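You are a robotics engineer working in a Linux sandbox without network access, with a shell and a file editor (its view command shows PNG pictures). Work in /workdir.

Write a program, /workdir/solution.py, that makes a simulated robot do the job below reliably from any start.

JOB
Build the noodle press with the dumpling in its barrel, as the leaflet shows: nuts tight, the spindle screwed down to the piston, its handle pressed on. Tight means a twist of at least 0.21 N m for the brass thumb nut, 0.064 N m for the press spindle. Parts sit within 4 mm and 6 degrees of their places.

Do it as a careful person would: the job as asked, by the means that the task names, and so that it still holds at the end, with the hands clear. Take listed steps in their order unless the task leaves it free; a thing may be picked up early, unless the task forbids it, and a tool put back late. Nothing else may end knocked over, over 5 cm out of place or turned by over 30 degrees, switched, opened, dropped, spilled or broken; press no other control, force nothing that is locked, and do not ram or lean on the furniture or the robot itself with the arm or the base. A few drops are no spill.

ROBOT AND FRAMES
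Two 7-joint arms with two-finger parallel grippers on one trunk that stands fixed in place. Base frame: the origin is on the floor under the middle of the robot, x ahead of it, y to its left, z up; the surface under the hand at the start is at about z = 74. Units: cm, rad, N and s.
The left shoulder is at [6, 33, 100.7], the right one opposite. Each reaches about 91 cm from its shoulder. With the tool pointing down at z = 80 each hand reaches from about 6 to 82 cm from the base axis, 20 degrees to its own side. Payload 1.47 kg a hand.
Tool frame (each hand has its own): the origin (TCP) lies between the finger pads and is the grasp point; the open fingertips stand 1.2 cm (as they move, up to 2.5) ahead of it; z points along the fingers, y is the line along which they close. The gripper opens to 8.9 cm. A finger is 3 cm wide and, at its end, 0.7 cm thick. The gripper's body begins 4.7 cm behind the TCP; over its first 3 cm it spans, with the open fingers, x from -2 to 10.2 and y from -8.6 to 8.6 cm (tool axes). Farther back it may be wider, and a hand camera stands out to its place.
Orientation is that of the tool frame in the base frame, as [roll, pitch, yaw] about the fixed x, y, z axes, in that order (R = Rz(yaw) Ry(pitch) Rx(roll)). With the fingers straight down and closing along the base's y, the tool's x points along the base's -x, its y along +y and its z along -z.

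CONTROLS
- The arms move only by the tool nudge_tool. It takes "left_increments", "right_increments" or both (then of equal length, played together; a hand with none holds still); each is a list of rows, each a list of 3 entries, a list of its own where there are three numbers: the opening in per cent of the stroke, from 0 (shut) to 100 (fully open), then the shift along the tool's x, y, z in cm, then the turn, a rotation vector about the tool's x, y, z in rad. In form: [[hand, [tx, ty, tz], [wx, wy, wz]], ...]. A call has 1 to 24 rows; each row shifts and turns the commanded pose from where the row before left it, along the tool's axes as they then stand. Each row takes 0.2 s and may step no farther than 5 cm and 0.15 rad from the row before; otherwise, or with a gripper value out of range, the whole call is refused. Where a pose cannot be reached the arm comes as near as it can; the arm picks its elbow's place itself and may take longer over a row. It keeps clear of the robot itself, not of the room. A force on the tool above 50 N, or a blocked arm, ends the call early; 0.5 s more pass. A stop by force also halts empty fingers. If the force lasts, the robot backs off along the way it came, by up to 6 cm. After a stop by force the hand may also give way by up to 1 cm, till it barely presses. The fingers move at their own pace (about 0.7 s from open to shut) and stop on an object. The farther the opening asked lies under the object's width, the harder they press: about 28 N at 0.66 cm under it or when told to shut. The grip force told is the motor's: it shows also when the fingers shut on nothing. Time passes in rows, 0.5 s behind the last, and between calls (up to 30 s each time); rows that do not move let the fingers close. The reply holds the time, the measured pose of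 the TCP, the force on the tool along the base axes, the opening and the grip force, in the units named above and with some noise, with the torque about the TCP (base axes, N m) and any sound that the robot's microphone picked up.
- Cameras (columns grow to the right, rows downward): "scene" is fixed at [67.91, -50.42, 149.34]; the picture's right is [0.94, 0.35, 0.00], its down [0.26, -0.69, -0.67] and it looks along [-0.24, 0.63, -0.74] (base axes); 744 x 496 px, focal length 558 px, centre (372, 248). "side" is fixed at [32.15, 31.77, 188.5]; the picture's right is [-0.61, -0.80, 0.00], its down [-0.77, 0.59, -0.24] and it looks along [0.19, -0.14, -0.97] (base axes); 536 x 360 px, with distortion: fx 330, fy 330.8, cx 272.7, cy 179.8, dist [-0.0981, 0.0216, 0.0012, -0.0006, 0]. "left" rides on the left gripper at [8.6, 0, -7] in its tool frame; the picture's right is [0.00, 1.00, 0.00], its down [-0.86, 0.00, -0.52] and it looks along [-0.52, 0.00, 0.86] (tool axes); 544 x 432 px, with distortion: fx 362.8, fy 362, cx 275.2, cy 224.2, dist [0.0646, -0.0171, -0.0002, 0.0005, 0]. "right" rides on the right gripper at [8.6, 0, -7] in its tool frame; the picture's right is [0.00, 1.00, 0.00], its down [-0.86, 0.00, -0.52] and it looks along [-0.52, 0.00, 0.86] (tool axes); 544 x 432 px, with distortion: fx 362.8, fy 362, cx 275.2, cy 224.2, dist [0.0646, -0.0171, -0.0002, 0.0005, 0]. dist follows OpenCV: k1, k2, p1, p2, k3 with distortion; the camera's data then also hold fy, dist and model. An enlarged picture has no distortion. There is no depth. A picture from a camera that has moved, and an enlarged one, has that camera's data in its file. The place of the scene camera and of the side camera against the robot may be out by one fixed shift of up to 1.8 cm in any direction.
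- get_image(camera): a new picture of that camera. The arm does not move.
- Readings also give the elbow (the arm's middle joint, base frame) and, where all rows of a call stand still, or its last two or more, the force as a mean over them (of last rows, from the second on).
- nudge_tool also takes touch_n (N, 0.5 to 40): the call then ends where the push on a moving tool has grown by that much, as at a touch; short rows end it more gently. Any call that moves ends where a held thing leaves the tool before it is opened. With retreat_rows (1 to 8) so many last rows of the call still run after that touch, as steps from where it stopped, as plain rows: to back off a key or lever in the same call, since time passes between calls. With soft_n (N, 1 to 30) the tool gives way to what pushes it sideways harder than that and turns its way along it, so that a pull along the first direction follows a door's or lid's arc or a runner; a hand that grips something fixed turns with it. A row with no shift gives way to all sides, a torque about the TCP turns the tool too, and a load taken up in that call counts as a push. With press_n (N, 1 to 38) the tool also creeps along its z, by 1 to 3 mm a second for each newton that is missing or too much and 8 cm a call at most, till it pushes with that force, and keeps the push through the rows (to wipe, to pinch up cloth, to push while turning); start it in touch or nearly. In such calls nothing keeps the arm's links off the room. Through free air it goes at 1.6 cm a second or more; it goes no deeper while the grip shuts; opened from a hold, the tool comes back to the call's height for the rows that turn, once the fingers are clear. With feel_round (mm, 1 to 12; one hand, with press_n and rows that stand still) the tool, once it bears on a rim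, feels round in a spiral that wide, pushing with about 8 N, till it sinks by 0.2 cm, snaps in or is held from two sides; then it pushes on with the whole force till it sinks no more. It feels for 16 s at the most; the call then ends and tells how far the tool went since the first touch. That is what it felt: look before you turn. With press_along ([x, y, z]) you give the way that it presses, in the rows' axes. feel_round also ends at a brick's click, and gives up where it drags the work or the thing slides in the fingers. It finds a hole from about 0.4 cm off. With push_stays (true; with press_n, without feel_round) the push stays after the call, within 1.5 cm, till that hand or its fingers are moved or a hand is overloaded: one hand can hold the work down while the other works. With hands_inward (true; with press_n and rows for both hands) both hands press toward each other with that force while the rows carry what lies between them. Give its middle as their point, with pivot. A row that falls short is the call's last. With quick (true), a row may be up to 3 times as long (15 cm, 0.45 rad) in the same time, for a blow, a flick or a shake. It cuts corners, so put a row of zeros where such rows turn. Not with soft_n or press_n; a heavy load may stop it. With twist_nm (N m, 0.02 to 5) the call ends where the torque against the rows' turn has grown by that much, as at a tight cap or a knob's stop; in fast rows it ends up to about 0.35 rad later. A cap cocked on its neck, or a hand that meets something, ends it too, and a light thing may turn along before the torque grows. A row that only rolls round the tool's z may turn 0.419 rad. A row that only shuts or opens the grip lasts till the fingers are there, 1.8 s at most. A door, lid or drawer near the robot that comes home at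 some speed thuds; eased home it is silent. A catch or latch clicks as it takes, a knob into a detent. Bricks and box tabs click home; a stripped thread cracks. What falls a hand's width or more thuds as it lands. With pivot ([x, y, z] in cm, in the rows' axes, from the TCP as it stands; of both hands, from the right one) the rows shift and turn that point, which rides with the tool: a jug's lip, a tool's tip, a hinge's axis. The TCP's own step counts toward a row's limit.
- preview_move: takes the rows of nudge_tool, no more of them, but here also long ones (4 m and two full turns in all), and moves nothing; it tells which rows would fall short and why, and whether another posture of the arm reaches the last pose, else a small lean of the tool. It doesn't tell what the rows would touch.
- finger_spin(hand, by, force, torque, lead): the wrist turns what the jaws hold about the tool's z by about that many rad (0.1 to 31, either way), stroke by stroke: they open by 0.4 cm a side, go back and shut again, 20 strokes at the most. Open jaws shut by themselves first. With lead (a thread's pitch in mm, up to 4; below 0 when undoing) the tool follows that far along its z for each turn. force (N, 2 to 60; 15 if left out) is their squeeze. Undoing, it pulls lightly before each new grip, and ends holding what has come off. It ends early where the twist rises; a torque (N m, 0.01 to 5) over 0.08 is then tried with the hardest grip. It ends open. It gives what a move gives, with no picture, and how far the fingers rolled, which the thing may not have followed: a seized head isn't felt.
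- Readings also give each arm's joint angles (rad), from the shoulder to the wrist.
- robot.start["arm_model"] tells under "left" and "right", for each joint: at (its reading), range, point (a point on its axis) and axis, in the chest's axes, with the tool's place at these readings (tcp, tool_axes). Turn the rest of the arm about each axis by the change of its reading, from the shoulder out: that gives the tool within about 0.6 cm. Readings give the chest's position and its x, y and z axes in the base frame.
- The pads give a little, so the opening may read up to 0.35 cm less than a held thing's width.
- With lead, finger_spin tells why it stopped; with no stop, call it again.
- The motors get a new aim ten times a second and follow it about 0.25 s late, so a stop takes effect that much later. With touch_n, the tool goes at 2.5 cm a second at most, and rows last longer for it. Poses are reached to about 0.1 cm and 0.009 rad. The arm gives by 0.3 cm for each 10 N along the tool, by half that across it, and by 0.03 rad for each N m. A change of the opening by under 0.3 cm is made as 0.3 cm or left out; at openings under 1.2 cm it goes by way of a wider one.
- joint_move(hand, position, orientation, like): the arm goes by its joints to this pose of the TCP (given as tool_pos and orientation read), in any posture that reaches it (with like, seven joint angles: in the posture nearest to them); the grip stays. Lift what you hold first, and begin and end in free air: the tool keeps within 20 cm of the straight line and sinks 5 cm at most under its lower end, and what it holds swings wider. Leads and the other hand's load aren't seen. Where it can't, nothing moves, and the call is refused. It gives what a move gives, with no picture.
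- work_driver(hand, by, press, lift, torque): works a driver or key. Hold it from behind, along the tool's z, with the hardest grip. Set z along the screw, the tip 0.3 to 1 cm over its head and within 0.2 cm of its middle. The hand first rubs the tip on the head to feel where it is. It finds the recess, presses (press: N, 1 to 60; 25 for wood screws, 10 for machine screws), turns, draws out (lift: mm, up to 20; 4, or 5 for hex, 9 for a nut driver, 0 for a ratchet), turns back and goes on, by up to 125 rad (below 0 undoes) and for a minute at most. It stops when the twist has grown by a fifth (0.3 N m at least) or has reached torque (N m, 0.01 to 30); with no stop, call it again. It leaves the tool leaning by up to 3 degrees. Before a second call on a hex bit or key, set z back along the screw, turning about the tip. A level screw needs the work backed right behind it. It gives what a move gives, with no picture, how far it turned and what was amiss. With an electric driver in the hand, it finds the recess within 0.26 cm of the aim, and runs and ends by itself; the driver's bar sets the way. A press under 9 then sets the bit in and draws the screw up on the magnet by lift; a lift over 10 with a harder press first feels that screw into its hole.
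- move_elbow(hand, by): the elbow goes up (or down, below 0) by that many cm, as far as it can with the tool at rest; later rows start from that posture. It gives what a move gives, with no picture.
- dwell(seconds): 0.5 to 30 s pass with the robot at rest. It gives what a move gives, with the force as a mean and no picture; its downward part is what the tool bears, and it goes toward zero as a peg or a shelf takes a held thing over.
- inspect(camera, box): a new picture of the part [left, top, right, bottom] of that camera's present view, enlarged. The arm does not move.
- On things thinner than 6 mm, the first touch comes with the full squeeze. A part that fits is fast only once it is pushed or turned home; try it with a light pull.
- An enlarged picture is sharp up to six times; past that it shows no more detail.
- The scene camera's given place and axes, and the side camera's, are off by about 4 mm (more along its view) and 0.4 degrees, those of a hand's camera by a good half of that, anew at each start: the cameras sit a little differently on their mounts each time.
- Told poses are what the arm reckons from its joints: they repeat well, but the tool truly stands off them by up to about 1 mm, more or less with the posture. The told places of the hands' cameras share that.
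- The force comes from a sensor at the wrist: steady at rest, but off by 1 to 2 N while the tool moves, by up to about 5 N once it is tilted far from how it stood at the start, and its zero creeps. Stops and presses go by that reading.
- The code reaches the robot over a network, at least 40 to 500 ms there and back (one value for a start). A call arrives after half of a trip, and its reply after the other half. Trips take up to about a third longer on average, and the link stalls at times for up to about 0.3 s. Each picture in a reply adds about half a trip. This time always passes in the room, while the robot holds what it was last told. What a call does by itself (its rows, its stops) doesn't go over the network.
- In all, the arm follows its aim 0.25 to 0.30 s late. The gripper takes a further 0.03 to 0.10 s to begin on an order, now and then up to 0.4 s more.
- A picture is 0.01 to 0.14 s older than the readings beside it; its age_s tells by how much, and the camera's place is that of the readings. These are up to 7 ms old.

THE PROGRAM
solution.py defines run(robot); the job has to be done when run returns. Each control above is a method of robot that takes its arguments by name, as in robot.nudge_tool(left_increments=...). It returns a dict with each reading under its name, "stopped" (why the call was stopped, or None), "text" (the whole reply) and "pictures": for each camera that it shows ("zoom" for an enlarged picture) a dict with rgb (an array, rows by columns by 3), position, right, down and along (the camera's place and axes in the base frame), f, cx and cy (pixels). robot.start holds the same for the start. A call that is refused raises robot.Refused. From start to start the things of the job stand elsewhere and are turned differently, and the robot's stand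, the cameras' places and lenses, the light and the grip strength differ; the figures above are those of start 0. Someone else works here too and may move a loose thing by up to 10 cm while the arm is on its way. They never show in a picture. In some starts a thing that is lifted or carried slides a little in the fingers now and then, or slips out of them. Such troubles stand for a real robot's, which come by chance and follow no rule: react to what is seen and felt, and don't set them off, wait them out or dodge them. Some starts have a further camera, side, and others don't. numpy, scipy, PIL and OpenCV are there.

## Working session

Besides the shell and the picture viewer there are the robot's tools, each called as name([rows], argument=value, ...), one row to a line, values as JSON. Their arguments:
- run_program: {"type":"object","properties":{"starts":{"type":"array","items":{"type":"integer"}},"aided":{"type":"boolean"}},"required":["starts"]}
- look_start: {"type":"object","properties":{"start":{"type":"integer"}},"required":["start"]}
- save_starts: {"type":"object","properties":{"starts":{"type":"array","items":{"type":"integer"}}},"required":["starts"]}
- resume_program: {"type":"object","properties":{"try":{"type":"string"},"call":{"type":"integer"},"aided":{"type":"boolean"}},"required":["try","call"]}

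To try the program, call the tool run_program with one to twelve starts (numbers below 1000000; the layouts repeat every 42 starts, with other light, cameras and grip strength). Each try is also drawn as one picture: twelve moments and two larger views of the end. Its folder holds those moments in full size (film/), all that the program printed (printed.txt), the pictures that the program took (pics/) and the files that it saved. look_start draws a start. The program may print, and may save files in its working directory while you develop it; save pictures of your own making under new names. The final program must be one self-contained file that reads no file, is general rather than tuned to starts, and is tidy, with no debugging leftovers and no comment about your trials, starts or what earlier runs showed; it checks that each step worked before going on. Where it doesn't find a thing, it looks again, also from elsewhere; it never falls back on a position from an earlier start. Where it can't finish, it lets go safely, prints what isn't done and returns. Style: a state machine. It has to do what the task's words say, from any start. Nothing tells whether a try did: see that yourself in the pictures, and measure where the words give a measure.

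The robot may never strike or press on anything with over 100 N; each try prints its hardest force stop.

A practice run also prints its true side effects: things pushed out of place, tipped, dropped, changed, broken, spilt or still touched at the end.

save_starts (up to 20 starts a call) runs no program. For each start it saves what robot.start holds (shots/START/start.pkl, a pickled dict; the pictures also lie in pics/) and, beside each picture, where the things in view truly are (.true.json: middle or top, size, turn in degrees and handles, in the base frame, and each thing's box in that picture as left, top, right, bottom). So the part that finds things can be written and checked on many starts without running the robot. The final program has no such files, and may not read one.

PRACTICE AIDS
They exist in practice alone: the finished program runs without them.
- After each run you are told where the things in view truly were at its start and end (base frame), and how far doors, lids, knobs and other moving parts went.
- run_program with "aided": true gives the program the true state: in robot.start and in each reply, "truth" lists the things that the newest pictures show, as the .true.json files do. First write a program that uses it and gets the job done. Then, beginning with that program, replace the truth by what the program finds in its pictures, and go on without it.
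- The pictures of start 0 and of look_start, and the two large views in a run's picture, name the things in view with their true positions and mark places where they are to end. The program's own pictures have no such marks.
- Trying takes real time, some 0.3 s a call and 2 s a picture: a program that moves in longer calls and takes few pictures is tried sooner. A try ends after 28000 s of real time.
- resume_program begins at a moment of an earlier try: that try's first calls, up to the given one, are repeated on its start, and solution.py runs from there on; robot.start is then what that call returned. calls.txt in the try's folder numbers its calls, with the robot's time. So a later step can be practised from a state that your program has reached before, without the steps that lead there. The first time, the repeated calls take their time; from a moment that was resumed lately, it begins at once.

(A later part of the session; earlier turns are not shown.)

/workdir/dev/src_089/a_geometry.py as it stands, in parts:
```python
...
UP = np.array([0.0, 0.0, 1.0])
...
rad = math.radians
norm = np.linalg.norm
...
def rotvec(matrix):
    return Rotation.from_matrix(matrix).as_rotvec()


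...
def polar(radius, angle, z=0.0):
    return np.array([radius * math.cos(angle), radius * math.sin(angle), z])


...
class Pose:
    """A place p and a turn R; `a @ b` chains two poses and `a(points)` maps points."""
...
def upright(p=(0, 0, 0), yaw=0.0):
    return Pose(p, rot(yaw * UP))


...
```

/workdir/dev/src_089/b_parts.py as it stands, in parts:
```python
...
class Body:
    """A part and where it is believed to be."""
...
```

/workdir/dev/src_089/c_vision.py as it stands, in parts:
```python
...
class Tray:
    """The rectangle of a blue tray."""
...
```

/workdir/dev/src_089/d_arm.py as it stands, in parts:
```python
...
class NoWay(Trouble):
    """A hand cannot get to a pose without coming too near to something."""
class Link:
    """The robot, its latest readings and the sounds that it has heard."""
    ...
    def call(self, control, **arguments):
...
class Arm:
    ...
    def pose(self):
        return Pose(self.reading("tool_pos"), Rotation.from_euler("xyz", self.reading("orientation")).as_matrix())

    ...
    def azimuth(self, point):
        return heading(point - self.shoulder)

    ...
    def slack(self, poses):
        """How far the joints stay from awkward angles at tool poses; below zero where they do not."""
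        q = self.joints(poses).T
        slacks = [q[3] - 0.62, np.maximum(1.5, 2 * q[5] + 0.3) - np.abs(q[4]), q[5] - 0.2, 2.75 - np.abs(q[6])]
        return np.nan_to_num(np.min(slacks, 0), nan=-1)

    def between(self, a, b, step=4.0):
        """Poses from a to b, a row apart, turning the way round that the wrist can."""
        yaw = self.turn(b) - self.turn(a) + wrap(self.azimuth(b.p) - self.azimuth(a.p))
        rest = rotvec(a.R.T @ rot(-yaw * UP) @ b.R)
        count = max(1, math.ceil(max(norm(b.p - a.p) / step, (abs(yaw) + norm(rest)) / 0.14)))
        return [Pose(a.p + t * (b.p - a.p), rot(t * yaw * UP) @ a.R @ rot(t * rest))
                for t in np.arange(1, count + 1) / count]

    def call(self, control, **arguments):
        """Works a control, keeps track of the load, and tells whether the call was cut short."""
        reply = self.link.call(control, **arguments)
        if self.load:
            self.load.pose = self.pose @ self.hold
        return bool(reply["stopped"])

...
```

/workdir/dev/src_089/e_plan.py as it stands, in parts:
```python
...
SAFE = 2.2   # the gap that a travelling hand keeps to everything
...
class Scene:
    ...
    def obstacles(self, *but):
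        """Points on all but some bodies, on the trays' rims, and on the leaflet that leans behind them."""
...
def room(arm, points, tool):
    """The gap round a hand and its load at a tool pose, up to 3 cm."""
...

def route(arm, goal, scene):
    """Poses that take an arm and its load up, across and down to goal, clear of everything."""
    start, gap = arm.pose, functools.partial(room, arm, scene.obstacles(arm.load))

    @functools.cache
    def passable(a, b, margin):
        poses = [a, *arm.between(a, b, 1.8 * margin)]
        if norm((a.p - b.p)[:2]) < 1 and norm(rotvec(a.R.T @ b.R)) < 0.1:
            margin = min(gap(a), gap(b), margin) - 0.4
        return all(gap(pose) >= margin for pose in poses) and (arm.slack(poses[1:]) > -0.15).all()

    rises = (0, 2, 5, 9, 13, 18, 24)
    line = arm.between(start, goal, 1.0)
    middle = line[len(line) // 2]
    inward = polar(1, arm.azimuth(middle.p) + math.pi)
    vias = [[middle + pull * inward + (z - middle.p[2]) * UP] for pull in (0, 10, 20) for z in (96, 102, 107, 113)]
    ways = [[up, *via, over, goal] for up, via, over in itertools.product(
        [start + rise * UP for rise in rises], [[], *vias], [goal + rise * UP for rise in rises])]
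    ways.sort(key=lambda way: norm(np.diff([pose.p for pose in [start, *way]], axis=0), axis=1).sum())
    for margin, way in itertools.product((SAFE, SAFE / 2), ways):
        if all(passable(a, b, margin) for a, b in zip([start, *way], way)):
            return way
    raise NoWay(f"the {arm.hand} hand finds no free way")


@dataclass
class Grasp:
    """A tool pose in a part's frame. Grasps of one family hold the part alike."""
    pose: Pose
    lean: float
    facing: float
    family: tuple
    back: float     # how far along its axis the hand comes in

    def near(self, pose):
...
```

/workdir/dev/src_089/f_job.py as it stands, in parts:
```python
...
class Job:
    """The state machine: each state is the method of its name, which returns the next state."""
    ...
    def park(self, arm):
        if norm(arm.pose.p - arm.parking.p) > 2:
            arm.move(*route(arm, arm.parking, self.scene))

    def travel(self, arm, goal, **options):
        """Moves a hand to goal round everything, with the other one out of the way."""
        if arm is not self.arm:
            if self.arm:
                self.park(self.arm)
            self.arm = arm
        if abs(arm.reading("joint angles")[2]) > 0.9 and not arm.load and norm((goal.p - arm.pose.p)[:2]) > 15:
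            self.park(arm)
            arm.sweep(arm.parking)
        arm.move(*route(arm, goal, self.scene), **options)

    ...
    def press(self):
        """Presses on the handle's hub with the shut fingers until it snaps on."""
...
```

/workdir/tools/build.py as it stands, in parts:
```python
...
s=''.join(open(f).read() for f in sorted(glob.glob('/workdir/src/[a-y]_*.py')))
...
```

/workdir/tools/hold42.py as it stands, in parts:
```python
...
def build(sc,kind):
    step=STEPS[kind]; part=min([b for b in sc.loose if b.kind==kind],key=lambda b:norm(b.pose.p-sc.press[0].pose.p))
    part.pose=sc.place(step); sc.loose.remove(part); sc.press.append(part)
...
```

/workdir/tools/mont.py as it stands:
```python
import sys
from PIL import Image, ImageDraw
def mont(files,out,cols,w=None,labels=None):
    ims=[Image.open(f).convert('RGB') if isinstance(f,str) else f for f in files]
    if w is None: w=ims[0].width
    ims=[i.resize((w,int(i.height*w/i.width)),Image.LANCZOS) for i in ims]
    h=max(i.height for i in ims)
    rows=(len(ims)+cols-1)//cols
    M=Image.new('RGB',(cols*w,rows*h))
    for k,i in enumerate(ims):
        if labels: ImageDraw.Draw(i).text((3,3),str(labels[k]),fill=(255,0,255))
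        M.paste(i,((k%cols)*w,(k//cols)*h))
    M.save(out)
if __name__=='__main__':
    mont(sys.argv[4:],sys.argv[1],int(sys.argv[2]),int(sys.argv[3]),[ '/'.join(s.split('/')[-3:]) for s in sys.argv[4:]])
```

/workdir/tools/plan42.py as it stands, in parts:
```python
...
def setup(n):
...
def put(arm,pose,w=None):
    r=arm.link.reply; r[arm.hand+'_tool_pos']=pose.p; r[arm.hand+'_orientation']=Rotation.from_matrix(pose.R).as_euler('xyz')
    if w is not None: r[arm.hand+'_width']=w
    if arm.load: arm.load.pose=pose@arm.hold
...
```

```bash
cd /workdir && cat src/d_arm.py; cat dev/z_debug.py
```

```text
# -------------------------------------------------------------------------------- arms

STROKE = 8.89   # the fingers' widest opening
STILL = [0.0, 0.0, 0.0]


class Trouble(Exception):
    """Something did not go as planned."""


class NoWay(Trouble):
    """A hand cannot get to a pose without coming too near to something."""


class Link:
    """The robot, its latest readings and the sounds that it has heard."""

    def __init__(self, robot):
        self.robot, self.reply, self.heard = robot, robot.start, set()

    def call(self, control, **arguments):
        try:
            reply = getattr(self.robot, control)(**arguments)
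        except self.robot.Refused as refusal:
            raise Trouble(f"{control} was refused: {refusal}") from refusal
        for sounds in re.findall(r"heard: (.*)", reply["text"]):
            self.heard.update(re.findall(r"\w+", sounds))
        self.reply = {**self.reply, "stopped": None, **reply}
        return self.reply


class Arm:
    """One arm with its hand, its camera and the part that it holds."""

    def __init__(self, link, hand):
        self.link, self.hand, self.side = link, hand, 1 if hand == "left" else -1
        start = link.robot.start
        chest, model = Pose(start["chest position"], np.array(start["chest axes"]).T), start["arm_model"][hand]
        self.zero, self.pivots = np.array(model["at"]), chest(model["point"])
        self.axes = np.array(model["axis"]) @ chest.R.T / norm(model["axis"], axis=1, keepdims=True)
        self.tool = chest @ Pose(model["tcp"], np.array(model["tool_axes"]).T)
        self.shoulder = self.pivots[0]
        self.parking = Pose([*(self.shoulder + polar(46, self.side * 0.6))[:2], 110], tool_axes(self.side * 0.6))
        self.mount = np.zeros(6)    # the correction of the camera's pose
        self.asked = STROKE
        self.load = None            # the held Body
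        self.hold = None            # and its pose in the tool frame
        self.last_view = self.view()

    def reading(self, name):
        return self.link.reply[f"{self.hand}_{name}"]

    @property
    def pose(self):
        return Pose(self.reading("tool_pos"), Rotation.from_euler("xyz", self.reading("orientation")).as_matrix())

    @property
    def width(self):
        return self.reading("width")

    def azimuth(self, point):
        return heading(point - self.shoulder)

    def turn(self, pose):
        """The side that the camera is on, from straight away from the shoulder."""
        return wrap(Pose(R=pose.R * [1, -1, -1]).yaw - self.azimuth(pose.p))

    def joints(self, poses, out=0.0):
        """Joint angles for tool poses, with the elbow up or turned out that far; not a number where there are none."""
        p, R = np.array([pose.p for pose in poses]), np.array([pose.R for pose in poses])
        q = np.array([[-self.side * self.azimuth(pose.p) - out, 0.2, out, 1.8, 0, 1.2, self.side * self.turn(pose)]
                      for pose in poses])
        for _ in range(16):
            turned, shift, lines = np.tile(np.eye(3), (len(q), 1, 1)), np.zeros((len(q), 3)), []
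            for pivot, axis, angles in zip(self.pivots, self.axes, (q - self.zero).T):
                pivot, axis = turned @ pivot + shift, turned @ axis
                spin = rot(axis * angles[:, None])
                turned, shift = spin @ turned, np.einsum("nij,nj->ni", spin, shift - pivot) + pivot
                lines.append((pivot, axis))
            reached = turned @ self.tool.p + shift
            error = np.c_[(p - reached) / 30, rotvec(R @ (turned @ self.tool.R).transpose(0, 2, 1))]
            solved = norm(error, axis=1) < 0.004
            if solved.all():
                break
            rates = np.stack([np.c_[np.cross(axis, reached - pivot) / 30, axis] for pivot, axis in lines], 1)
            rates[:, 2] = 0
            change = np.linalg.solve(rates @ rates.transpose(0, 2, 1) + 3e-4 * np.eye(7), rates @ error[..., None])
            q += change[..., 0] / np.maximum(1, np.abs(change).max(1) / 0.4)
        return np.where(solved[:, None], q, np.nan)

    def slack(self, poses):
        """How far the joints stay from awkward angles at tool poses; below zero where they do not."""
        q = self.joints(poses).T
        slacks = [q[3] - 0.62, np.maximum(1.5, 2 * q[5] + 0.3) - np.abs(q[4]), q[5] - 0.2, 2.75 - np.abs(q[6])]
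        return np.nan_to_num(np.min(slacks, 0), nan=-1)

    def between(self, a, b, step=4.0):
        """Poses from a to b, a row apart, turning the way round that the wrist can."""
        yaw = self.turn(b) - self.turn(a) + wrap(self.azimuth(b.p) - self.azimuth(a.p))
        rest = rotvec(a.R.T @ rot(-yaw * UP) @ b.R)
        count = max(1, math.ceil(max(norm(b.p - a.p) / step, (abs(yaw) + norm(rest)) / 0.14)))
        return [Pose(a.p + t * (b.p - a.p), rot(t * yaw * UP) @ a.R @ rot(t * rest))
                for t in np.arange(1, count + 1) / count]

    def call(self, control, **arguments):
        """Works a control, keeps track of the load, and tells whether the call was cut short."""
        reply = self.link.call(control, **arguments)
        if self.load:
            self.load.pose = self.pose @ self.hold
        return bool(reply["stopped"])

    def nudge(self, steps, **options):
        """Plays (shift, turn) steps; tells whether they were cut short."""
        rows = [[100 * self.asked / STROKE, list(map(float, shift)), list(map(float, turn))] for shift, turn in steps]
        return any(self.call("nudge_tool", **{f"{self.hand}_increments": rows[k:k + 24]}, **options)
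                   for k in range(0, len(rows), 24))

    def follow(self, poses, **options):
        steps = [a.inverse() @ b for a, b in zip([self.pose, *poses], poses)]
        return self.nudge([(step.p, rotvec(step.R)) for step in steps], **options)

    def move(self, *goals, step=4.0, **options):
        """Goes through the goals in straight lines, and makes sure that it got there."""
        stops = [self.pose, *goals]
        stopped = self.follow([pose for a, b in zip(stops, goals) for pose in self.between(a, b, step)], **options)
        for _ in range(2):
            miss = self.pose.inverse() @ goals[-1]
            if norm(miss.p) < 0.25 and norm(rotvec(miss.R)) < 0.02:
                return
            if stopped or norm(miss.p) > 4:
                break
            stopped = self.follow(self.between(self.pose, goals[-1], 1.0))
        if stopped or norm(miss.p) > 1:
            raise Trouble(f"the {self.hand} hand fell short: {self.link.reply['stopped']}")

    def creep(self, shift, touch, step):
        """Shifts the hand until it meets a force; tells whether it did."""
        return self.follow(self.between(self.pose, self.pose + shift, step), touch_n=touch)

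    def press_down(self, force, poses):
        """Keeps pushing downward with a force while it goes through some poses."""
        self.follow(poses, press_n=force, press_along=(-UP @ self.pose.R).tolist())

    def give_way(self, idle):
        """Shifts the hand to the side that it is pushed to, until the force is back at an idle reading."""
        for _ in range(5):
            push = np.subtract(self.reading("ft_force"), idle) * [1, 1, 0]
            if norm(push) > 0.4:
                self.nudge([(np.clip(push / 12, -0.12, 0.12) @ self.pose.R, STILL)] + [(STILL, STILL)] * 4)

    def swung(self, angle):
        """The tool pose that turns the load by an angle where it stands."""
        axis = upright(self.load.pose.p)
        return axis @ upright(yaw=angle) @ axis.inverse() @ self.pose

    def grip(self, width):
        self.asked = min(max(float(width), 0.0), STROKE)
        self.nudge([(STILL, STILL)])

    def take(self, body):
        self.load, self.hold = body, self.pose.inverse() @ body.pose

    def let_go(self, step):
        """Opens the fingers and draws them back along their axis."""
        self.load, self.asked = None, step.opening
        self.nudge([(STILL, STILL)] * 2 + [(-step.back / 4 * UP, STILL)] * 4)

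    def sweep(self, goal, out=0.0):
        """Goes by the joints, as high as it parks, to above goal; the elbow ends up, or turned out that far."""
        start, goal = (pose + max(0, self.parking.p[2] - pose.p[2]) * UP for pose in (self.pose, goal))
        like = self.joints([goal], out)[0]
        if np.isnan(like).any():
            raise NoWay(f"the {self.hand} arm has no posture for it")
        self.move(start)
        self.call("joint_move", hand=self.hand, position=goal.p.tolist(), like=like.tolist(),
                  orientation=Rotation.from_matrix(goal.R).as_euler("xyz").tolist())

    def view(self):
        """The view in the latest reply."""
        return View(self.link.reply["pictures"][self.hand], self.pose, self.width, self.mount)

    def look(self):
        self.call("get_image", camera=self.hand)
        self.last_view = self.view()
        return self.last_view

    def viewpoint(self, target, turn, lean, distance):
        """The tool pose from which the camera looks at target."""
        R = tool_axes(self.azimuth(target) + rad(turn), rad(lean))
        return Pose(target - R @ (CAMERA + distance * SIGHT), R)


# ======================= development wrapper =======================
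import io, pickle, base64, time, traceback, zlib
np.set_printoptions(suppress=True, precision=2, linewidth=200)
_G = globals()
class _P(pickle.Pickler):
    def persistent_id(s, o):
        if isinstance(o, type) and _G.get(o.__name__) is o and o is not Rotation: return ('c', o.__name__)
        if isinstance(o, Link): return ('l', 0)
        if isinstance(o, np.ndarray) and o.size > 200000: return ('n', 0)
        if isinstance(o, Step): return ('s', 'LAST' if o is LAST_LEG else 'LYING' if o is LYING_HANDLE else o.kind)
def _dumps(o):
    b = io.BytesIO(); _P(b).dump(o); return b.getvalue()
def _loads(b, link):
    class U(pickle.Unpickler):
        def persistent_load(s, i): return _G[i[1]] if i[0] == 'c' else link if i[0] == 'l' else None if i[0] == 'n' else LYING_HANDLE if i[1] == 'LYING' else STEPS.get(i[1], LAST_LEG)
    return U(io.BytesIO(b)).load()
_D = dict(n=0, job=None, state=None, snaps=[], looks=[], log=None, pics=0, truth=[])
def _log(*a):
    if _D['log'] is None: _D['log'] = open('log.txt', 'w')
    print(*a, file=_D['log'], flush=True)
_call0 = Link.call
def _call(self, control, **k):
    try: r = _call0(self, control, **k)
    finally: _D['n'] += 1
    hand = k.get('hand') or k.get('camera') or ('left' if 'left_increments' in k else 'right' if 'right_increments' in k else (_D['job'].arm.hand if _D['job'].arm else 'left'))
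    opts = {a: (np.round(b, 2).tolist() if not isinstance(b, (str, bool)) else b) for a, b in k.items() if 'incre' not in a and a not in ('hand', 'camera', 'press_along', 'like', 'orientation', 'position')}
    rows = k.get(hand + '_increments')
    extra = [l for l in r['text'].split('\n') if not l.startswith(('clock', 'left_', 'right_', 'chest', 'left joints', 'right joints', 'picture'))]
    if hand in ('left', 'right'):
        g = lambda n: np.array(r[f'{hand}_{n}'])
        _log(f"   #{_D['n']} [{r['clock']:.1f}] {hand[0].upper()} {control[:5]} {len(rows) if rows else ''} {opts or ''} p{g('tool_pos')} f{g('ft_force')} t{g('ft_torque')} w{g('width')} g{g('gripper_force')} q{g('joint angles')[[0,1,2,3,6]]}", ' | '.join(extra)[:200] if control != 'get_image' else '')
    if control == 'get_image': _D['pics'] += 1; _D['truth'] = r.get('truth', [])
    return r
Link.call = _call
_look0 = Arm.look
def _look(self):
    v = _look0(self); job = _D['job']
    _D['looks'].append(dict(n=_D['n'], pic=_D['pics'], hand=self.hand, state=_D['state'].name, job=zlib.compress(_dumps(job)), p=self.pose.p, R=self.pose.R, width=self.width, truth=_D['truth']))
    if job.todo and _D['state'].name != 'SURVEY':
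        for t in _D['truth']:
            if t['name'].endswith(job.step.kind) and job.part and norm(np.array(t['centre']) - job.part.middle) < 6:
                _log('      TRUE', t['name'], t['centre'], t['yaw'], t['tilt'], t['foot_top_z'])
    return v
Arm.look = _look
_fit0 = fit
def fit(views, groups, reach, others=(), mount_play=np.zeros(6)):
    before = [g.bodies[0].pose for g in groups]
    x = _fit0(views, groups, reach, others, mount_play)
    if _D['state'].name not in ('SURVEY', 'SEARCH') and not _D.get('quiet'):
        for g, b in zip(groups, before):
            o = g.bodies[0]; l = likeness(views, g.bodies, others)
            _log(f"      fit {o.kind}{'+' if len(g.bodies) > 1 else ''} d{o.pose.p - b.p} r{rotvec(o.pose.R @ b.R.T) * 57.3} -> {o.pose.p} top {o.top} yaw {o.pose.yaw * 57.3:.1f} like {l if l is None else round(l, 2)}")
    return x
_track0 = track
def track(views, bodies, *a):
    b = bodies[0].pose; _D['quiet'] = True
    l = _track0(views, bodies, *a); _D['quiet'] = False; o = bodies[0]
    _log(f"      track {o.kind}{'+' if len(bodies) > 1 else ''} d{o.pose.p - b.p} r{rotvec(o.pose.R @ b.R.T) * 57.3} -> {o.pose.p} yaw {o.pose.yaw * 57.3:.1f} like {l:.2f}")
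    if norm(o.pose.p - b.p) > 0.5: _log(f"  jump {o.kind} {o.pose.p - b.p} in {_D['state'].name} (call {_D['n']})")
    return l
_enter0 = Job.enter
def _save():
    pickle.dump(dict(snaps=_D['snaps'], looks=_D['looks']), open('state.pkl', 'wb'))
def _enter(self, state):
    _D['state'] = state
    _D['snaps'].append((_D['n'], state.name, self.todo[0].kind if self.todo else '', zlib.compress(_dumps(self))))
    if STOP and state.name == STOP[0] and len(self.todo) <= STOP[1] and 'experiment' in _G: experiment(self); return State.END
    if STOP and state.name == STOP[0] and len(self.todo) <= STOP[1]: return State.FINISH if STOP[0] != 'FINISH' else State.END
    p = self.plan
    _log(f"{state.name} {self.todo[0].kind if self.todo else ''} call {_D['n']} t {self.link.reply['clock']:.0f}", f"{p.arm.hand} lean {p.take.lean} facing {p.take.facing*57.3:.0f}->{p.put.facing*57.3:.0f} {'relay' if p.spot else ''}" if state.name == 'REACH' else '')
    try:
        nxt = _enter0(self, state)
    except Trouble as e:
        _log('TROUBLE', e); print(f"  (call {_D['n']}, {state.name})"); _D['troubles'] = _D.get('troubles', 0) + 1
        if _D['troubles'] > MAXTROUBLE: return State.END
        raise
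    finally:
        _save()
    if state.name == 'SURVEY':
        _log('mounts', [a.mount.round(3).tolist() for a in self.arms])
        for b in self.scene.loose + self.scene.press: _log('   ', b.kind, b.pose.p, round(b.pose.yaw * 57.3, 1))
    if state.name == 'SEAT':
        _log(f'      gap {self.gap():.2f}')
        if _D['n'] - _D['snaps'][-1][0] > 5: print(f"  long seat {self.step.kind} (call {_D['n']})")
    return nxt
Job.enter = _enter
def run(robot):
    try:
        if RESUME:
            link = Link(robot); n, state, blob = RESUME
            job = _loads(zlib.decompress(base64.b64decode(blob)), link); _D['n'] = n; _D['job'] = job; _D['state'] = State[state]
            if 'experiment' in _G: return experiment(job)
            job.run(State[state])
        else:
            _D['job'] = job = Job(robot); job.run()
        print('clock', job.link.reply['clock'], 'calls', _D['n'], 'left to do', len(job.todo))
    except Exception:
        print(traceback.format_exc()); _log(traceback.format_exc())
```

```bash
cd /workdir && cat tools/build.py; sed -n '120,232p' runs/089_start212/calls.txt | tr '\n' ';' | sed 's/nudge_tool/n/g'; ls runs/089_start212/pics/*.png | xargs -n1 basename | tr '\n' ' '; ls shots | head -50 | tr '\n' ' '; ls tools
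```

```text
"""build.py [final] [resume=RUN:CALL[:STATE]] [stop=STATE:N] [max=N] [exp=FILE]"""
import sys,glob,pickle,base64
a=dict(x.split('=') if '=' in x else (x,1) for x in sys.argv[1:])
s=''.join(open(f).read() for f in sorted(glob.glob('/workdir/src/[a-y]_*.py')))
if 'final' not in a:
    res=None
    if 'resume' in a:
        run,call,*st=a['resume'].split(':'); d=f'/workdir/runs/{run}'
        sn=[x for x in pickle.load(open(d+'/state.pkl','rb'))['snaps'] if x[0]==int(call) and (not st or x[1]==st[0])][0]
        res=(sn[0],sn[1],base64.b64encode(sn[3]).decode()); print('resume',d,sn[:3])
    stop=(a['stop'].split(':')[0],int(a['stop'].split(':')[1])) if 'stop' in a else None
    s+=f"\nRESUME={res!r}\nSTOP={stop!r}\nMAXTROUBLE={int(a.get('max',99))}\n"+open('/workdir/dev/z_debug.py').read()
    if 'exp' in a: s+=open(a['exp']).read()
open('/workdir/solution.py','w').write(s); compile(s,'s','exec'); print(len(s.split('\n')),'lines')
120 266.0 s n;121 267.0 s n;122 268.4 s n;123 268.5 s get_image;124 274.3 s n;125 276.9 s n;126 277.0 s get_image;127 278.3 s n;128 281.9 s n;129 284.5 s n;130 286.3 s n;131 287.9 s n;132 288.9 s n;133 291.5 s n;134 291.6 s get_image;135 293.0 s n;136 293.1 s get_image;137 295.4 s n;138 296.4 s n;139 298.0 s n;140 301.7 s n;141 301.8 s get_image;142 307.8 s n;143 307.9 s get_image;144 309.2 s n;145 312.8 s n;146 315.8 s n;147 319.8 s n;148 322.2 s n;149 326.1 s n;150 326.1 s get_image;151 327.1 s n;152 332.6 s n;153 334.6 s n;154 335.4 s n;155 338.0 s n;156 338.1 s get_image;157 339.4 s n;158 339.5 s get_image;159 341.8 s n;160 342.9 s n;161 344.4 s n;162 348.5 s n;163 348.6 s get_image;164 354.2 s n;165 354.3 s get_image;166 355.7 s n;167 359.5 s n;168 364.4 s n;169 368.1 s n;170 370.1 s n;171 370.2 s get_image;172 372.6 s n;173 372.6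 s get_image;174 375.1 s n;175 379.1 s n;176 379.1 s get_image;177 380.5 s n;178 380.6 s get_image;179 383.1 s n;180 384.9 s n;181 386.5 s n;182 391.7 s n;183 391.8 s get_image;184 397.8 s n;185 403.1 s n;186 407.6 s n;187 407.6 s get_image;188 409.4 s n;189 412.8 s n;190 414.4 s n;191 417.6 s n;192 419.2 s n;193 422.6 s n;194 425.1 s n;195 427.1 s n;196 427.1 s get_image;197 429.1 s n;198 429.1 s get_image;199 431.7 s n;200 434.3 s n;201 436.3 s n;202 441.3 s n;203 442.1 s n;204 444.1 s n;205 445.4 s n;206 446.6 s n;207 447.8 s n;208 448.9 s n;209 450.1 s n;210 451.2 s n;211 452.4 s n;212 453.6 s n;213 454.7 s n;214 455.9 s n;215 457.0 s n;216 458.3 s n;217 459.4 s n;218 460.6 s n;219 461.8 s n;220 462.9 s n;221 464.1 s n;222 465.3 s n;223 466.5 s n;224 467.7 s n;225 468.9 s n;226 470.1 s n;227 471.2 s n;228 472.4 s n;229 473.6 s n;230 474.7 s n;000_left.png 000_right.png 000_scene.png 000_side.png 008_right.png 012_left.png 014_left.png 018_right.png 022_right.png 025_right.png 029_left.png 033_left.png 036_left.png 040_left.png 042_left.png 049_left.png 052_left.png 058_left.png 061_left.png 065_left.png 067_left.png 073_left.png 076_left.png 083_left.png 085_left.png 088_left.png 090_left.png 092_left.png 093_left.png 096_left.png 102_right.png 104_right.png 110_right.png 113_right.png 120_right.png 122_right.png 124_right.png 126_right.png 128_right.png 129_right.png 132_right.png 139_right.png 141_right.png 151_right.png 155_right.png 164_left.png 166_left.png 171_left.png 174_left.png 182_left.png 188_left.png 190_left.png 196_left.png 198_left.png 205_left.png 207_left.png 210_left.png 212_left.png 218_left.png 223_left.png 232_left.png 235_left.png 0 1 10 11 12 13 14 15 16 17 18 19 2 20 21 22 23 24 25 26 27 28 29 3 30 31 32 33 34 35 36 37 38 39 4 40 41 5 6 7 8 9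 around.py
build.py
cam.py
close_eval.py
close_sets.py
dry.py
dump.py
ed.py
ends.py
ex45.py
ex46.py
ex47.py
ex71.py
h086.py
h086b.py
h197.py
hold42.py
kin.py
lay.py
legs.py
lg.sh
log.sh
mont.py
peg.py
plan42.py
rings.py
seats.py
sock.py
variants.py
vis.py
```

```bash
cd /workdir && cat tools/hold42.py; sed -n 1,60p tools/plan42.py; cat runs/089_start212/pics/155_right.json; echo; cat runs/089_start212/pics/151_right.json; cat > solution.py <<'E'
import pickle
def run(robot):
    pickle.dump({k: v for k, v in robot.start.items() if k != "pictures"}, open("start.pkl", "wb"))
    print(robot.start["text"])
E
```

```text
import sys; sys.path.insert(0,'/workdir/tools')
from plan42 import *
def hand_points(tool,width):
    pts=[]
    for lo,hi in hand_boxes(width):
        g=np.stack(np.meshgrid(*[np.linspace(a,b,int(np.ceil((b-a)/1.2))+1) for a,b in zip(lo,hi)]),-1).reshape(-1,3)
        pts.append(g[((g==lo)|(g==hi)).any(1)])
    return tool(np.concatenate(pts))
def build(sc,kind):
    step=STEPS[kind]; part=min([b for b in sc.loose if b.kind==kind],key=lambda b:norm(b.pose.p-sc.press[0].pose.p))
    part.pose=sc.place(step); sc.loose.remove(part); sc.press.append(part)
if __name__=='__main__':
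  tips=float(sys.argv[1]); leans=eval(sys.argv[2])
  for n in map(int,sys.argv[3:]):
    link,arms,sc=setup(n); L,R=arms
    for a in arms: put(a,a.parking)
    for k in ('dish','leg','leg'): build(sc,k)
    leg=[b for b in sc.loose if b.kind=='leg'][0]; plate=[b for b in sc.loose if b.kind=='plate'][0]
    step=replace(STEPS['leg'],tips=tips,leans=leans); place=sc.place(step); pts=sc.obstacles(leg)
    out=f"{n:2d} foot {sc.press[0].pose.p[:2].round()} leg {leg.pose.p[:2].round()} "
    for lean in leans:
        G=list(grasps(step,[lean]))
        tk=efforts(R,step,[leg.pose@g.pose for g in G],pts,8); pt=efforts(R,step,[place@g.pose for g in G],pts,8)
        f=lambda c,P:[round(math.degrees(R.turn(P@g.pose))) for g,x in zip(G,c) if x<math.inf]
        fam={g.family for g,x in zip(G,tk) if x<math.inf}&{g.family for g,x in zip(G,pt) if x<math.inf}
        out+=f"\n    {lean}: take {sorted(f(tk,leg.pose))} put {sorted(f(pt,place))} fam {len(fam)}"
    print(out)
import sys; sys.path.insert(0,'/workdir/tools')
from vis import *
class FakeRobot:
    class Refused(Exception): pass
    def __init__(s,n): s.start=pickle.load(open(f'/workdir/shots/{n}/start.pkl','rb'))
def setup(n):
    B=world(n); link=Link(FakeRobot(n)); link.reply=dict(link.reply); arms=[Arm(link,h) for h in('left','right')]
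    sc=Scene(); sc.press=[b for b in B if b.kind=='foot']; sc.loose=[b for b in B if b.kind!='foot']
    f=sc.press[0].pose; f.R=rot(wrap(f.yaw,THIRD)*UP)
    legs=sorted([b for b in B if b.kind=='leg'],key=lambda b:b.pose.p[1]); ty=wrap(heading(legs[2].pose.p-legs[0].pose.p)-math.pi/2)
    for dy in (-31.4,32.5):
        P=upright([*(f.p[:2]),0],ty)@Pose([-1.4,dy,0]); sc.trays.append(Tray(P(np.array([[-16.9,-19.5,0],[16.9,-19.5,0],[16.9,19.5,0],[-16.9,19.5,0]]))[:,:2]))
    sc.holders=[Body('holder',upright([*b.pose.p[:2],TRAY])) for b in B if b.kind in('leg','spindle','sleeve')]
    return link,arms,sc
def put(arm,pose,w=None):
    r=arm.link.reply; r[arm.hand+'_tool_pos']=pose.p; r[arm.hand+'_orientation']=Rotation.from_matrix(pose.R).as_euler('xyz')
    if w is not None: r[arm.hand+'_width']=w
    if arm.load: arm.load.pose=pose@arm.hold
def go(arm,goal,sc):
    t=time.time(); a=arm.pose; way=route(arm,goal,sc); put(arm,goal)
    return f"{sum(norm(p.p-q.p) for p,q in zip([a]+way,way)):.0f}cm/{time.time()-t:.1f}s"
if __name__=='__main__':
  for n in map(int,sys.argv[1:]):
    link,arms,sc=setup(n); print('== start',n,sc.press[0].pose.p,{k:sum(b.kind==k for b in sc.loose) for k in STEPS if sum(b.kind==k for b in sc.loose)!=STEPS[k].count})
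    for a in arms: put(a,a.parking)
    for step in LEAFLET:
      for k in range(step.count):
        try:
          part=min([b for b in sc.loose if b.kind==step.kind],key=lambda b:norm(b.pose.p-sc.press[0].pose.p))
          while 1:
            t=time.time(); pl=plan_for(arms,step,part,sc,[]); t=time.time()-t; a=pl.arm; place=pl.spot or sc.place(step)
            o=arms[a is arms[0]]; r0=go(o,o.parking,sc)
            put(a,a.pose,step.opening); r1=go(a,pl.take.near(part.pose)+4*UP,sc); put(a,part.pose@pl.take.pose,step.width); a.take(part)
            pts=sc.obstacles(part); g1=clearance(pts,a.pose,step.opening); s1=a.slack([a.pose])[0]; f1=math.degrees(a.turn(a.pose)); lo=lowest(a.pose,step.width)-TRAY
            put(a,a.pose+3.5*UP); r2=go(a,pl.tool(place)+((0 if pl.spot else step.entry)+3.5+step.sag)*UP,sc); put(a,pl.tool(place))
            print(f"{step.kind:9s}{a.hand:6s}lean {pl.take.lean:3d} turn {f1:5.0f} {math.degrees(a.turn(a.pose)):5.0f} gap {g1:.1f} {clearance(pts,a.pose,step.opening):.1f} slack {s1:.2f} {a.slack([a.pose])[0]:.2f} low {lo:.2f} plan {t:.1f}s {r0} {r1} {r2}", 'RELAY %s'%place.p.round() if pl.spot else '')
            a.load=None; put(a,pl.put.near(place),step.opening)
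            if not pl.spot: break
          if step.thread:
            a,run=plan_strokes(arms,step,part.pose,sc.obstacles(part)); print('   strokes',a.hand,run[0].lean,len(run))
            part.pose=part.pose+(step.thread.home-step.seat)*UP
        except Trouble as e:
          print('!!!',step.kind,e); 
          for a in arms: a.load=None; put(a,a.parking)
          part.pose=sc.place(step)
        if step.kind=='dumpling': part.pose=part.pose+-4.6*UP
        sc.loose.remove(part); sc.press.append(part)
{"position": [63.59, 3.77, 101.77], "right": [0.9111, 0.4124, 0.003], "down": [0.2982, -0.6538, -0.6955], "along": [-0.2848, 0.6345, -0.7185], "f": 362.8, "cx": 275.2, "cy": 224.2, "fy": 362.0, "dist": [0.0646, -0.0171, -0.0002, 0.0005, 0], "model": "radial", "age_s": 0.033}
{"position": [66.52, -3.43, 106.28], "right": [0.9148, 0.404, 0.0033], "down": [0.2924, -0.6563, -0.6955], "along": [-0.2787, 0.6372, -0.7185], "f": 362.8, "cx": 275.2, "cy": 224.2, "fy": 362.0, "dist": [0.0646, -0.0171, -0.0002, 0.0005, 0], "model": "radial", "age_s": 0.028}
```

resume_program(try="089_start212", call=147)

```text
start 212: the program ran to its end; ended at 320 s after 0 calls; force stops 0; side effects: press table is still touched; picture: runs/090_start212/film.png
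truly, at the start (base frame, cm): cast iron press foot middle [61.2, 15.0, 75.6], turned -90.0 degrees; catch dish middle [51.1, 36.1, 75.2], turned -88.0 degrees; three-cornered plate middle [51.7, 56.6, 74.8], turned -88.0 degrees; three-armed yoke middle [67.2, 57.2, 75.4], turned -88.0 degrees; press leg middle [72.2, -3.5, 84.4], turned -90.0 degrees; brass sleeve middle [62.7, -3.5, 79.1], turned -90.0 degrees; press leg middle [72.2, -11.0, 84.4], turned -90.0 degrees; brass sleeve middle [62.7, -11.0, 79.1], turned -90.0 degrees; press leg middle [72.2, -18.5, 84.4], turned -90.0 degrees; brass sleeve middle [62.7, -18.5, 79.1], turned -90.0 degrees; holed die cup middle [62.1, 35.5, 75.6], turned -88.0 degrees; press barrel middle [62.7, -28.0, 77.5], turned -90.0 degrees; rice dumpling middle [48.7, -28.0, 76.1], turned -90.0 degrees; press piston middle [54.2, -18.5, 77.0], turned -90.0 degrees; brass thumb nut middle [47.2, -3.5, 75.1], turned -90.0 degrees; brass thumb nut middle [47.2, -11.0, 75.1], turned -90.0 degrees
truly, at the end (base frame, cm): cast iron press foot middle [64.1, 15.4, 75.6], turned -84.0 degrees; catch dish middle [64.2, 15.5, 76.2], turned -67.0 degrees; three-cornered plate middle [65.9, 15.6, 92.5], turned -84.0 degrees; three-armed yoke middle [67.2, 57.2, 75.4], turned -88.0 degrees; press leg middle [71.3, 16.1, 85.4], turned -84.0 degrees; brass sleeve middle [62.7, -3.5, 79.1], turned -90.0 degrees; press leg middle [59.9, 21.2, 85.4], turned 36.0 degrees; brass sleeve middle [62.7, -11.0, 79.1], turned -90.0 degrees; press leg middle [61.2, 8.8, 85.4], turned -24.0 degrees; brass sleeve middle [62.7, -18.5, 79.1], turned -90.0 degrees; holed die cup middle [62.1, 35.5, 75.6], turned -88.0 degrees; press barrel middle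 [62.7, -28.0, 77.5], turned -90.0 degrees; rice dumpling middle [48.7, -28.0, 76.1], turned -90.0 degrees; press piston middle [54.2, -18.5, 77.0], turned -90.0 degrees; brass thumb nut middle [47.2, -3.5, 75.1], turned -90.0 degrees; brass thumb nut middle [47.2, -11.0, 75.1], turned -90.0 degrees
clock: 319.8
left_tool_pos: [65.7, 19.02, 94.78]
left_orientation: [-3.136, 0.004, -0.424]
left_ft_force: [-0.5, 0.0, -4.4]
left_ft_torque: [0.14, -0.14, -0.01]
left_width: 2.48
left_gripper_force: 28.4
left_joint angles: [-0.037, 0.538, 0.367, 1.398, -0.201, 1.246, -0.077]
left_elbow: [25.31, 31.79, 123.4]
right_tool_pos: [66.48, -1.63, 91.6]
right_orientation: [-3.126, -1.309, 2.023]
right_ft_force: [1.2, 0.5, -0.3]
right_ft_torque: [0.05, 0.07, 0.18]
right_width: 5.51
right_gripper_force: 0.1
right_joint angles: [0.052, 1.414, 0.347, 0.4, 0.897, 1.777, -1.855]
right_elbow: [35.61, -29.6, 100.42]
right joints allow a turn about the tool's z of: [4.887, -1.222]
chest position: [0.02, 0.02, 100.67]
chest axes: [[1.0, 0.0, -0.0001], [0.0, 1.0, 0.0], [0.0001, 0.0, 1.0]]
```

```bash
cd /workdir && cp dev/final_089.py solution.py
```

```text
(no output)
```

```bash
cd /workdir && cat > tools/s212.py <<'E'
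import sys; sys.path.insert(0,'/workdir/tools')
from hold42 import *
np.set_printoptions(suppress=True,precision=2,linewidth=200)
def scene212():
    link,arms,sc=setup(2); L,R=arms
    sc.press[0].pose=upright([64.1,15.4,74],rad(6))
    for k in ('dish','leg','leg','leg'): build(sc,k)
    [b for b in sc.loose if b.kind=='plate'][0].pose=upright([64.1,15.4,92.1],rad(6))
    put(R,Pose([66.48,-1.63,91.6],Rotation.from_euler('xyz',[-3.126,-1.309,2.023]).as_matrix()),5.51)
    return R,sc
if __name__=='__main__':
    R,sc=scene212(); s=R.pose; pts=sc.obstacles(); inw=polar(1,R.azimuth(s.p)+math.pi)
    for pull in (0,4,8,12):
        P=[s+rise*UP+pull*inw for rise in (0,2,5,9,13,18,24)]
        print(pull,R.slack(P),np.array([room(R,pts,p) for p in P]))
    t=time.time()
    try: print([p.p for p in route(R,R.parking,sc)])
    except NoWay as e: print(e)
    print(time.time()-t)
E
python3 tools/s212.py; head -12 tools/vis.py
```

```text
0 [-0.26 -0.26 -0.24 -1.   -1.   -1.   -1.  ] [3. 3. 3. 3. 3. 3. 3.]
4 [ 0.4   0.4   0.39  0.36  0.31  0.2  -0.1 ] [3. 3. 3. 3. 3. 3. 3.]
8 [0.5  0.53 0.57 0.64 0.61 0.53 0.39] [3. 3. 3. 3. 3. 3. 3.]
12 [0.41 0.44 0.49 0.56 0.63 0.72 0.65] [3. 3. 3. 3. 3. 3. 3.]
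the right hand finds no free way
0.11024355888366699
import sys,json,glob,os,time,importlib.util,pickle
import numpy as np,cv2
from PIL import Image
sys.path.insert(0,'/workdir/tools')
src=''.join(open(f).read() for f in sorted(glob.glob('/workdir/src/[a-y]_*.py')))
open('/tmp/sol_mod.py','w').write(src)
sys.path.insert(0,'/tmp')
from sol_mod import *
import sol_mod as S
from mont import mont
np.set_printoptions(suppress=True,precision=3,linewidth=200)
CAMR=np.array([[0,1,0],[-0.8564,0,-0.5163],[-0.5163,0,0.8564]]).T
```

```bash
cd /workdir && python3 - <<'E'
p='src/e_plan.py'; s=open(p).read()
a=s.index('def route(arm, goal, scene):'); b=s.index('@dataclass\nclass Grasp:')
new='''def route(arm, goal, scene):
    """Poses that take an arm and its load up, across and down to goal, clear of everything.

    An arm that is stretched too far to go straight up draws in as it rises.
    """
    start, gap = arm.pose, functools.partial(room, arm, scene.obstacles(arm.load))

    @functools.cache
    def passable(a, b, margin):
        poses = [a, *arm.between(a, b, 1.8 * margin)]
        if norm((a.p - b.p)[:2]) < 1 and norm(rotvec(a.R.T @ b.R)) < 0.1:
            margin = min(gap(a), gap(b), margin) - 0.4
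        if any(gap(pose) < margin for pose in poses):
            return False
        easy = arm.slack(poses) > -0.15
        return easy[easy.argmax():].all()   # an awkward posture may be left, but not entered

    rises = (0, 2, 5, 9, 13, 18, 24)
    line = arm.between(start, goal, 1.0)
    middle = line[len(line) // 2]
    inward = polar(1, arm.azimuth(middle.p) + math.pi)
    vias = [[middle + pull * inward + (z - middle.p[2]) * UP] for pull in (0, 10, 20) for z in (96, 102, 107, 113)]
    overs = [goal + rise * UP for rise in rises]
    for pull in (0, 6):
        ups = [start + polar(pull, arm.azimuth(start.p) + math.pi, rise) for rise in rises]
        ways = [[up, *via, over, goal] for up, via, over in itertools.product(ups, [[], *vias], overs)]
        ways.sort(key=lambda way: norm(np.diff([pose.p for pose in [start, *way]], axis=0), axis=1).sum())
        for margin, way in itertools.product((SAFE, SAFE / 2), ways):
            if all(passable(a, b, margin) for a, b in zip([start, *way], way)):
                return way
    raise NoWay(f"the {arm.hand} hand finds no free way")


'''
open(p,'w').write(s[:a]+new+s[b:])
p='src/f_job.py'; s=open(p).read()
old='''        if arm is not self.arm:
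            if self.arm:
                self.park(self.arm)
            self.arm = arm
'''
new='''        for other in self.free_arms:
            if other is not arm:
                self.park(other)
        self.arm = arm
'''
assert old in s; open(p,'w').write(s.replace(old,new))
E
grep -n "def polar" -A3 src/a_geometry.py; python3 tools/s212.py
cat > tools/mk212.py <<'E'
from s212 import *
R,sc=scene212()
B=lambda L:[(b.kind,b.pose.p.round(2).tolist(),round(b.pose.yaw,3)) for b in L]
T=[t.pose(np.array([[-1,-1,0],[1,-1,0],[1,1,0],[-1,1,0]])*[*t.half,0])[:,:2].round(2).tolist() for t in sc.trays]
open('/workdir/dev/x21.py','w').write(f'''
def run(robot):
    robot.start.setdefault("arm_model", {R.link.robot.start["arm_model"]!r})
    job = Job.__new__(Job); job.link = Link(robot)
    for h in ("right", "left"): robot.start.setdefault("pictures", {{}})[h] = job.link.call("get_image", camera=h)["pictures"][h]
    job = Job(robot); sc = job.scene
    mk = lambda L: [Body(k, upright(p, y)) for k, p, y in L]
    sc.press, sc.loose, sc.holders, sc.trays = mk({B(sc.press)}), mk({B(sc.loose)}), mk({B(sc.holders)}), [Tray(np.array(t)) for t in {T}]
    job.park(job.arms[0]); print(job.link.reply["text"], job.arms[0].parking.p)
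''')
E
cd tools && python3 mk212.py && cd .. && python3 tools/build.py final && cp solution.py dev/final_092.py && cat dev/x21.py >> solution.py && grep -c "np.float\|array(" dev/x21.py; python3 -c "import solution"
```

```text
41:def polar(radius, angle, z=0.0):
42-    return np.array([radius * math.cos(angle), radius * math.sin(angle), z])
43-
44-
0 [-0.26 -0.26 -0.24 -1.   -1.   -1.   -1.  ] [3. 3. 3. 3. 3. 3. 3.]
4 [ 0.4   0.4   0.39  0.36  0.31  0.2  -0.1 ] [3. 3. 3. 3. 3. 3. 3.]
8 [0.5  0.53 0.57 0.64 0.61 0.53 0.39] [3. 3. 3. 3. 3. 3. 3.]
12 [0.41 0.44 0.49 0.56 0.63 0.72 0.65] [3. 3. 3. 3. 3. 3. 3.]
[array([61.15, -4.39, 93.6 ]), array([ 43.97, -58.97, 110.  ]), array([ 43.97, -58.97, 110.  ])]
0.13759613037109375
1972 lines
1
```

resume_program(try="089_start212", call=147)

```text
start 212: the program ran to its end; ended at 328 s after 4 calls; force stops 0; side effects: press table is still touched; picture: runs/091_start212/film.png
truly, at the start (base frame, cm): cast iron press foot middle [61.2, 15.0, 75.6], turned -90.0 degrees; catch dish middle [51.1, 36.1, 75.2], turned -88.0 degrees; three-cornered plate middle [51.7, 56.6, 74.8], turned -88.0 degrees; three-armed yoke middle [67.2, 57.2, 75.4], turned -88.0 degrees; press leg middle [72.2, -3.5, 84.4], turned -90.0 degrees; brass sleeve middle [62.7, -3.5, 79.1], turned -90.0 degrees; press leg middle [72.2, -11.0, 84.4], turned -90.0 degrees; brass sleeve middle [62.7, -11.0, 79.1], turned -90.0 degrees; press leg middle [72.2, -18.5, 84.4], turned -90.0 degrees; brass sleeve middle [62.7, -18.5, 79.1], turned -90.0 degrees; holed die cup middle [62.1, 35.5, 75.6], turned -88.0 degrees; press barrel middle [62.7, -28.0, 77.5], turned -90.0 degrees; rice dumpling middle [48.7, -28.0,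 76.1], turned -90.0 degrees; press piston middle [54.2, -18.5, 77.0], turned -90.0 degrees; brass thumb nut middle [47.2, -3.5, 75.1], turned -90.0 degrees; brass thumb nut middle [47.2, -11.0, 75.1], turned -90.0 degrees
truly, at the end (base frame, cm): cast iron press foot middle [64.1, 15.4, 75.6], turned -84.0 degrees; catch dish middle [64.2, 15.5, 76.2], turned -67.0 degrees; three-cornered plate middle [65.9, 15.6, 92.5], turned -84.0 degrees; three-armed yoke middle [67.2, 57.2, 75.4], turned -88.0 degrees; press leg middle [71.3, 16.1, 85.4], turned -84.0 degrees; brass sleeve middle [62.7, -3.5, 79.1], turned -90.0 degrees; press leg middle [59.9, 21.2, 85.4], turned 36.0 degrees; brass sleeve middle [62.7, -11.0, 79.1], turned -90.0 degrees; press leg middle [61.2, 8.8, 85.4], turned -24.0 degrees; brass sleeve middle [62.7, -18.5, 79.1], turned -90.0 degrees; holed die cup middle [62.1, 35.5, 75.6], turned -88.0 degrees; press barrel middle [62.7, -28.0, 77.5], turned -90.0 degrees; rice dumpling middle [48.7, -28.0, 76.1], turned -90.0 degrees; press piston middle [54.2, -18.5, 77.0], turned -90.0 degrees; brass thumb nut middle [47.2, -3.5, 75.1], turned -90.0 degrees; brass thumb nut middle [47.2, -11.0, 75.1], turned -90.0 degrees
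clock: 328.1
left_tool_pos: [65.71, 19.01, 94.8]
left_orientation: [-3.136, 0.004, -0.424]
left_ft_force: [0.2, 0.0, -4.8]
left_ft_torque: [0.16, -0.03, -0.01]
left_width: 2.48
left_gripper_force: 28.0
left_joint angles: [-0.037, 0.538, 0.365, 1.398, -0.201, 1.246, -0.077]
left_elbow: [25.31, 31.79, 123.4]
right_tool_pos: [43.91, -58.89, 110.15]
right_orientation: [3.141, -0.007, -0.604]
right_ft_force: [0.3, 0.7, -0.3]
right_ft_torque: [-0.08, 0.06, -0.01]
right_width: 8.88
right_gripper_force: 0.0
right_joint angles: [-0.679, -0.066, 0.075, 1.731, 0.005, 1.47, 0.0]
right_elbow: [8.8, -34.82, 130.3]
right joints allow a turn about the tool's z of: [2.967, -2.967]
chest position: [0.02, 0.02, 100.67]
chest axes: [[1.0, 0.0, -0.0001], [0.0, 1.0, 0.0], [0.0001, 0.0, 1.0]] [ 43.98543829 -58.95355378 110.        ]
```

```bash
cd /workdir && cp dev/final_092.py solution.py
```

```text
(no output)
```

```bash
cd /workdir && tail -25 tools/dry.py; (timeout 80 python3 tools/plan42.py 2 7 > /tmp/a.txt 2>&1 & timeout 80 python3 tools/dry.py 2 > /tmp/b.txt 2>&1; wait); grep -c . /tmp/a.txt; grep '!!!\|Error\|==' /tmp/a.txt; tail -8 /tmp/b.txt | cut -c1-200; cmp solution.py dev/final_092.py && diff dev/final_089.py solution.py; grep -n -i "truth\|debug\|pickle\|open(" solution.py; awk 'length>120' solution.py | wc -l; rm -rf dev/src_092; cp -r src dev/src_092
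```

```text
    def nudge_tool(s,left_increments=None,right_increments=None,**k):
        h='left' if left_increments else 'right'; rows=left_increments or right_increments; assert 1<=len(rows)<=24
        job=G['_D']['job']; s.r['stopped']=None; s.r['text']=''
        for o,t,w in rows:
            assert 0<=o<=100.0001 and np.linalg.norm(t)<=5 and (np.linalg.norm(w)<=0.15 or (not any(t) and not any(w[:2]) and abs(w[2])<0.419)),(o,t,w)
            P=s.pose(h)@Pose(t,rot(w)); s.r['clock']+=0.2
            if 'twist_nm' in k:
                s.turned+=np.linalg.norm(w)
                if s.turned>37: s.r['stopped']='twist'; break
            st=G['_D']['state'].name
            if st in('SEAT',) and 'touch_n' in k and job.arm.load and (P@job.arm.hold).p[2]<job.scene.place(job.step).p[2]-0.05: s.r['stopped']='touch'; s.r['text']='heard: snap'; s.turned=0; break
            s.set(h,P); w=o*0.0889
            tight=job.todo and w<job.step.width and st not in('SURVEY','PRESS')
            s.r[h+'_width']=job.step.width if tight else w; s.r[h+'_gripper_force']=5 if tight else 0
        s.r['clock']+=0.8; s.r[h+'_ft_torque']=[0,0,0.5*(s.turned>37 and s.r[h+'_gripper_force']>1)]; return dict(s.r)
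    def joint_move(s,hand,position,orientation,like):
        s.r[hand+'_tool_pos']=position; s.r[hand+'_orientation']=orientation; s.r[hand+'_joint angles']=like; return dict(s.r)
    def dwell(s,seconds): s.r['clock']+=seconds; return dict(s.r)
    def get_image(s,camera): return dict(text='',stopped=None,pictures={camera:s.start['pictures'][camera]})
for n in map(int,sys.argv[1:]):
    _,_,sc=plan42.setup(n); B=G['Body']; cp=lambda L:[B(b.kind,Pose(b.pose.p,b.pose.R)) for b in L]
    trays=[G['Tray'](t.pose(np.array([[-16.9,-19.5,0],[16.9,-19.5,0],[16.9,19.5,0],[-16.9,19.5,0]]))[:,:2]) for t in sc.trays]
    def stock(self,views): self.scene.loose,self.scene.press,self.scene.holders,self.scene.trays=cp(sc.loose),cp(sc.press),cp(sc.holders),trays
    G['Job'].take_stock=stock; G['find_trays']=lambda *a:trays; G['likeness']=lambda *a:0.8; G['_fit0']=lambda *a:np.zeros(6); G['_D']['n']=0
    print('start',n); G['run'](Fake(n))
46
== start 2 [61.2 15.  74. ] {}
== start 7 [51.2 20.  74. ] {}
Traceback (most recent call last):
  File "/workdir/tools/dry.py", line 37, in <module>
    G['Job'].take_stock=stock; G['find_trays']=lambda *a:trays; G['likeness']=lambda *a:0.8; G['_fit0']=lambda *a:np.zeros(6); G['_D']['n']=0
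                                                                                                                               ~^^^^^^
KeyError: '_D'
1107c1107,1110
<     """Poses that take an arm and its load up, across and down to goal, clear of everything."""
---
>     """Poses that take an arm and its load up, across and down to goal, clear of everything.
> 
>     An arm that is stretched too far to go straight up draws in as it rises.
>     """
1115c1118,1121
<         return all(gap(pose) >= margin for pose in poses) and (arm.slack(poses[1:]) > -0.15).all()
---
>         if any(gap(pose) < margin for pose in poses):
>             return False
>         easy = arm.slack(poses) > -0.15
>         return easy[easy.argmax():].all()   # an awkward posture may be left, but not entered
1122,1127c1128,1135
<     ways = [[up, *via, over, goal] for up, via, over in itertools.product(
<         [start + rise * UP for rise in rises], [[], *vias], [goal + rise * UP for rise in rises])]
<     ways.sort(key=lambda way: norm(np.diff([pose.p for pose in [start, *way]], axis=0), axis=1).sum())
<     for margin, way in itertools.product((SAFE, SAFE / 2), ways):
<         if all(passable(a, b, margin) for a, b in zip([start, *way], way)):
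<             return way
---
>     overs = [goal + rise * UP for rise in rises]
>     for pull in (0, 6):
>         ups = [start + polar(pull, arm.azimuth(start.p) + math.pi, rise) for rise in rises]
>         ways = [[up, *via, over, goal] for up, via, over in itertools.product(ups, [[], *vias], overs)]
>         ways.sort(key=lambda way: norm(np.diff([pose.p for pose in [start, *way]], axis=0), axis=1).sum())
>         for margin, way in itertools.product((SAFE, SAFE / 2), ways):
>             if all(passable(a, b, margin) for a, b in zip([start, *way], way)):
>                 return way
1373,1376c1381,1384
<         if arm is not self.arm:
<             if self.arm:
<                 self.park(self.arm)
<             self.arm = arm
---
>         for other in self.free_arms:
>             if other is not arm:
>                 self.park(other)
>         self.arm = arm
0
```

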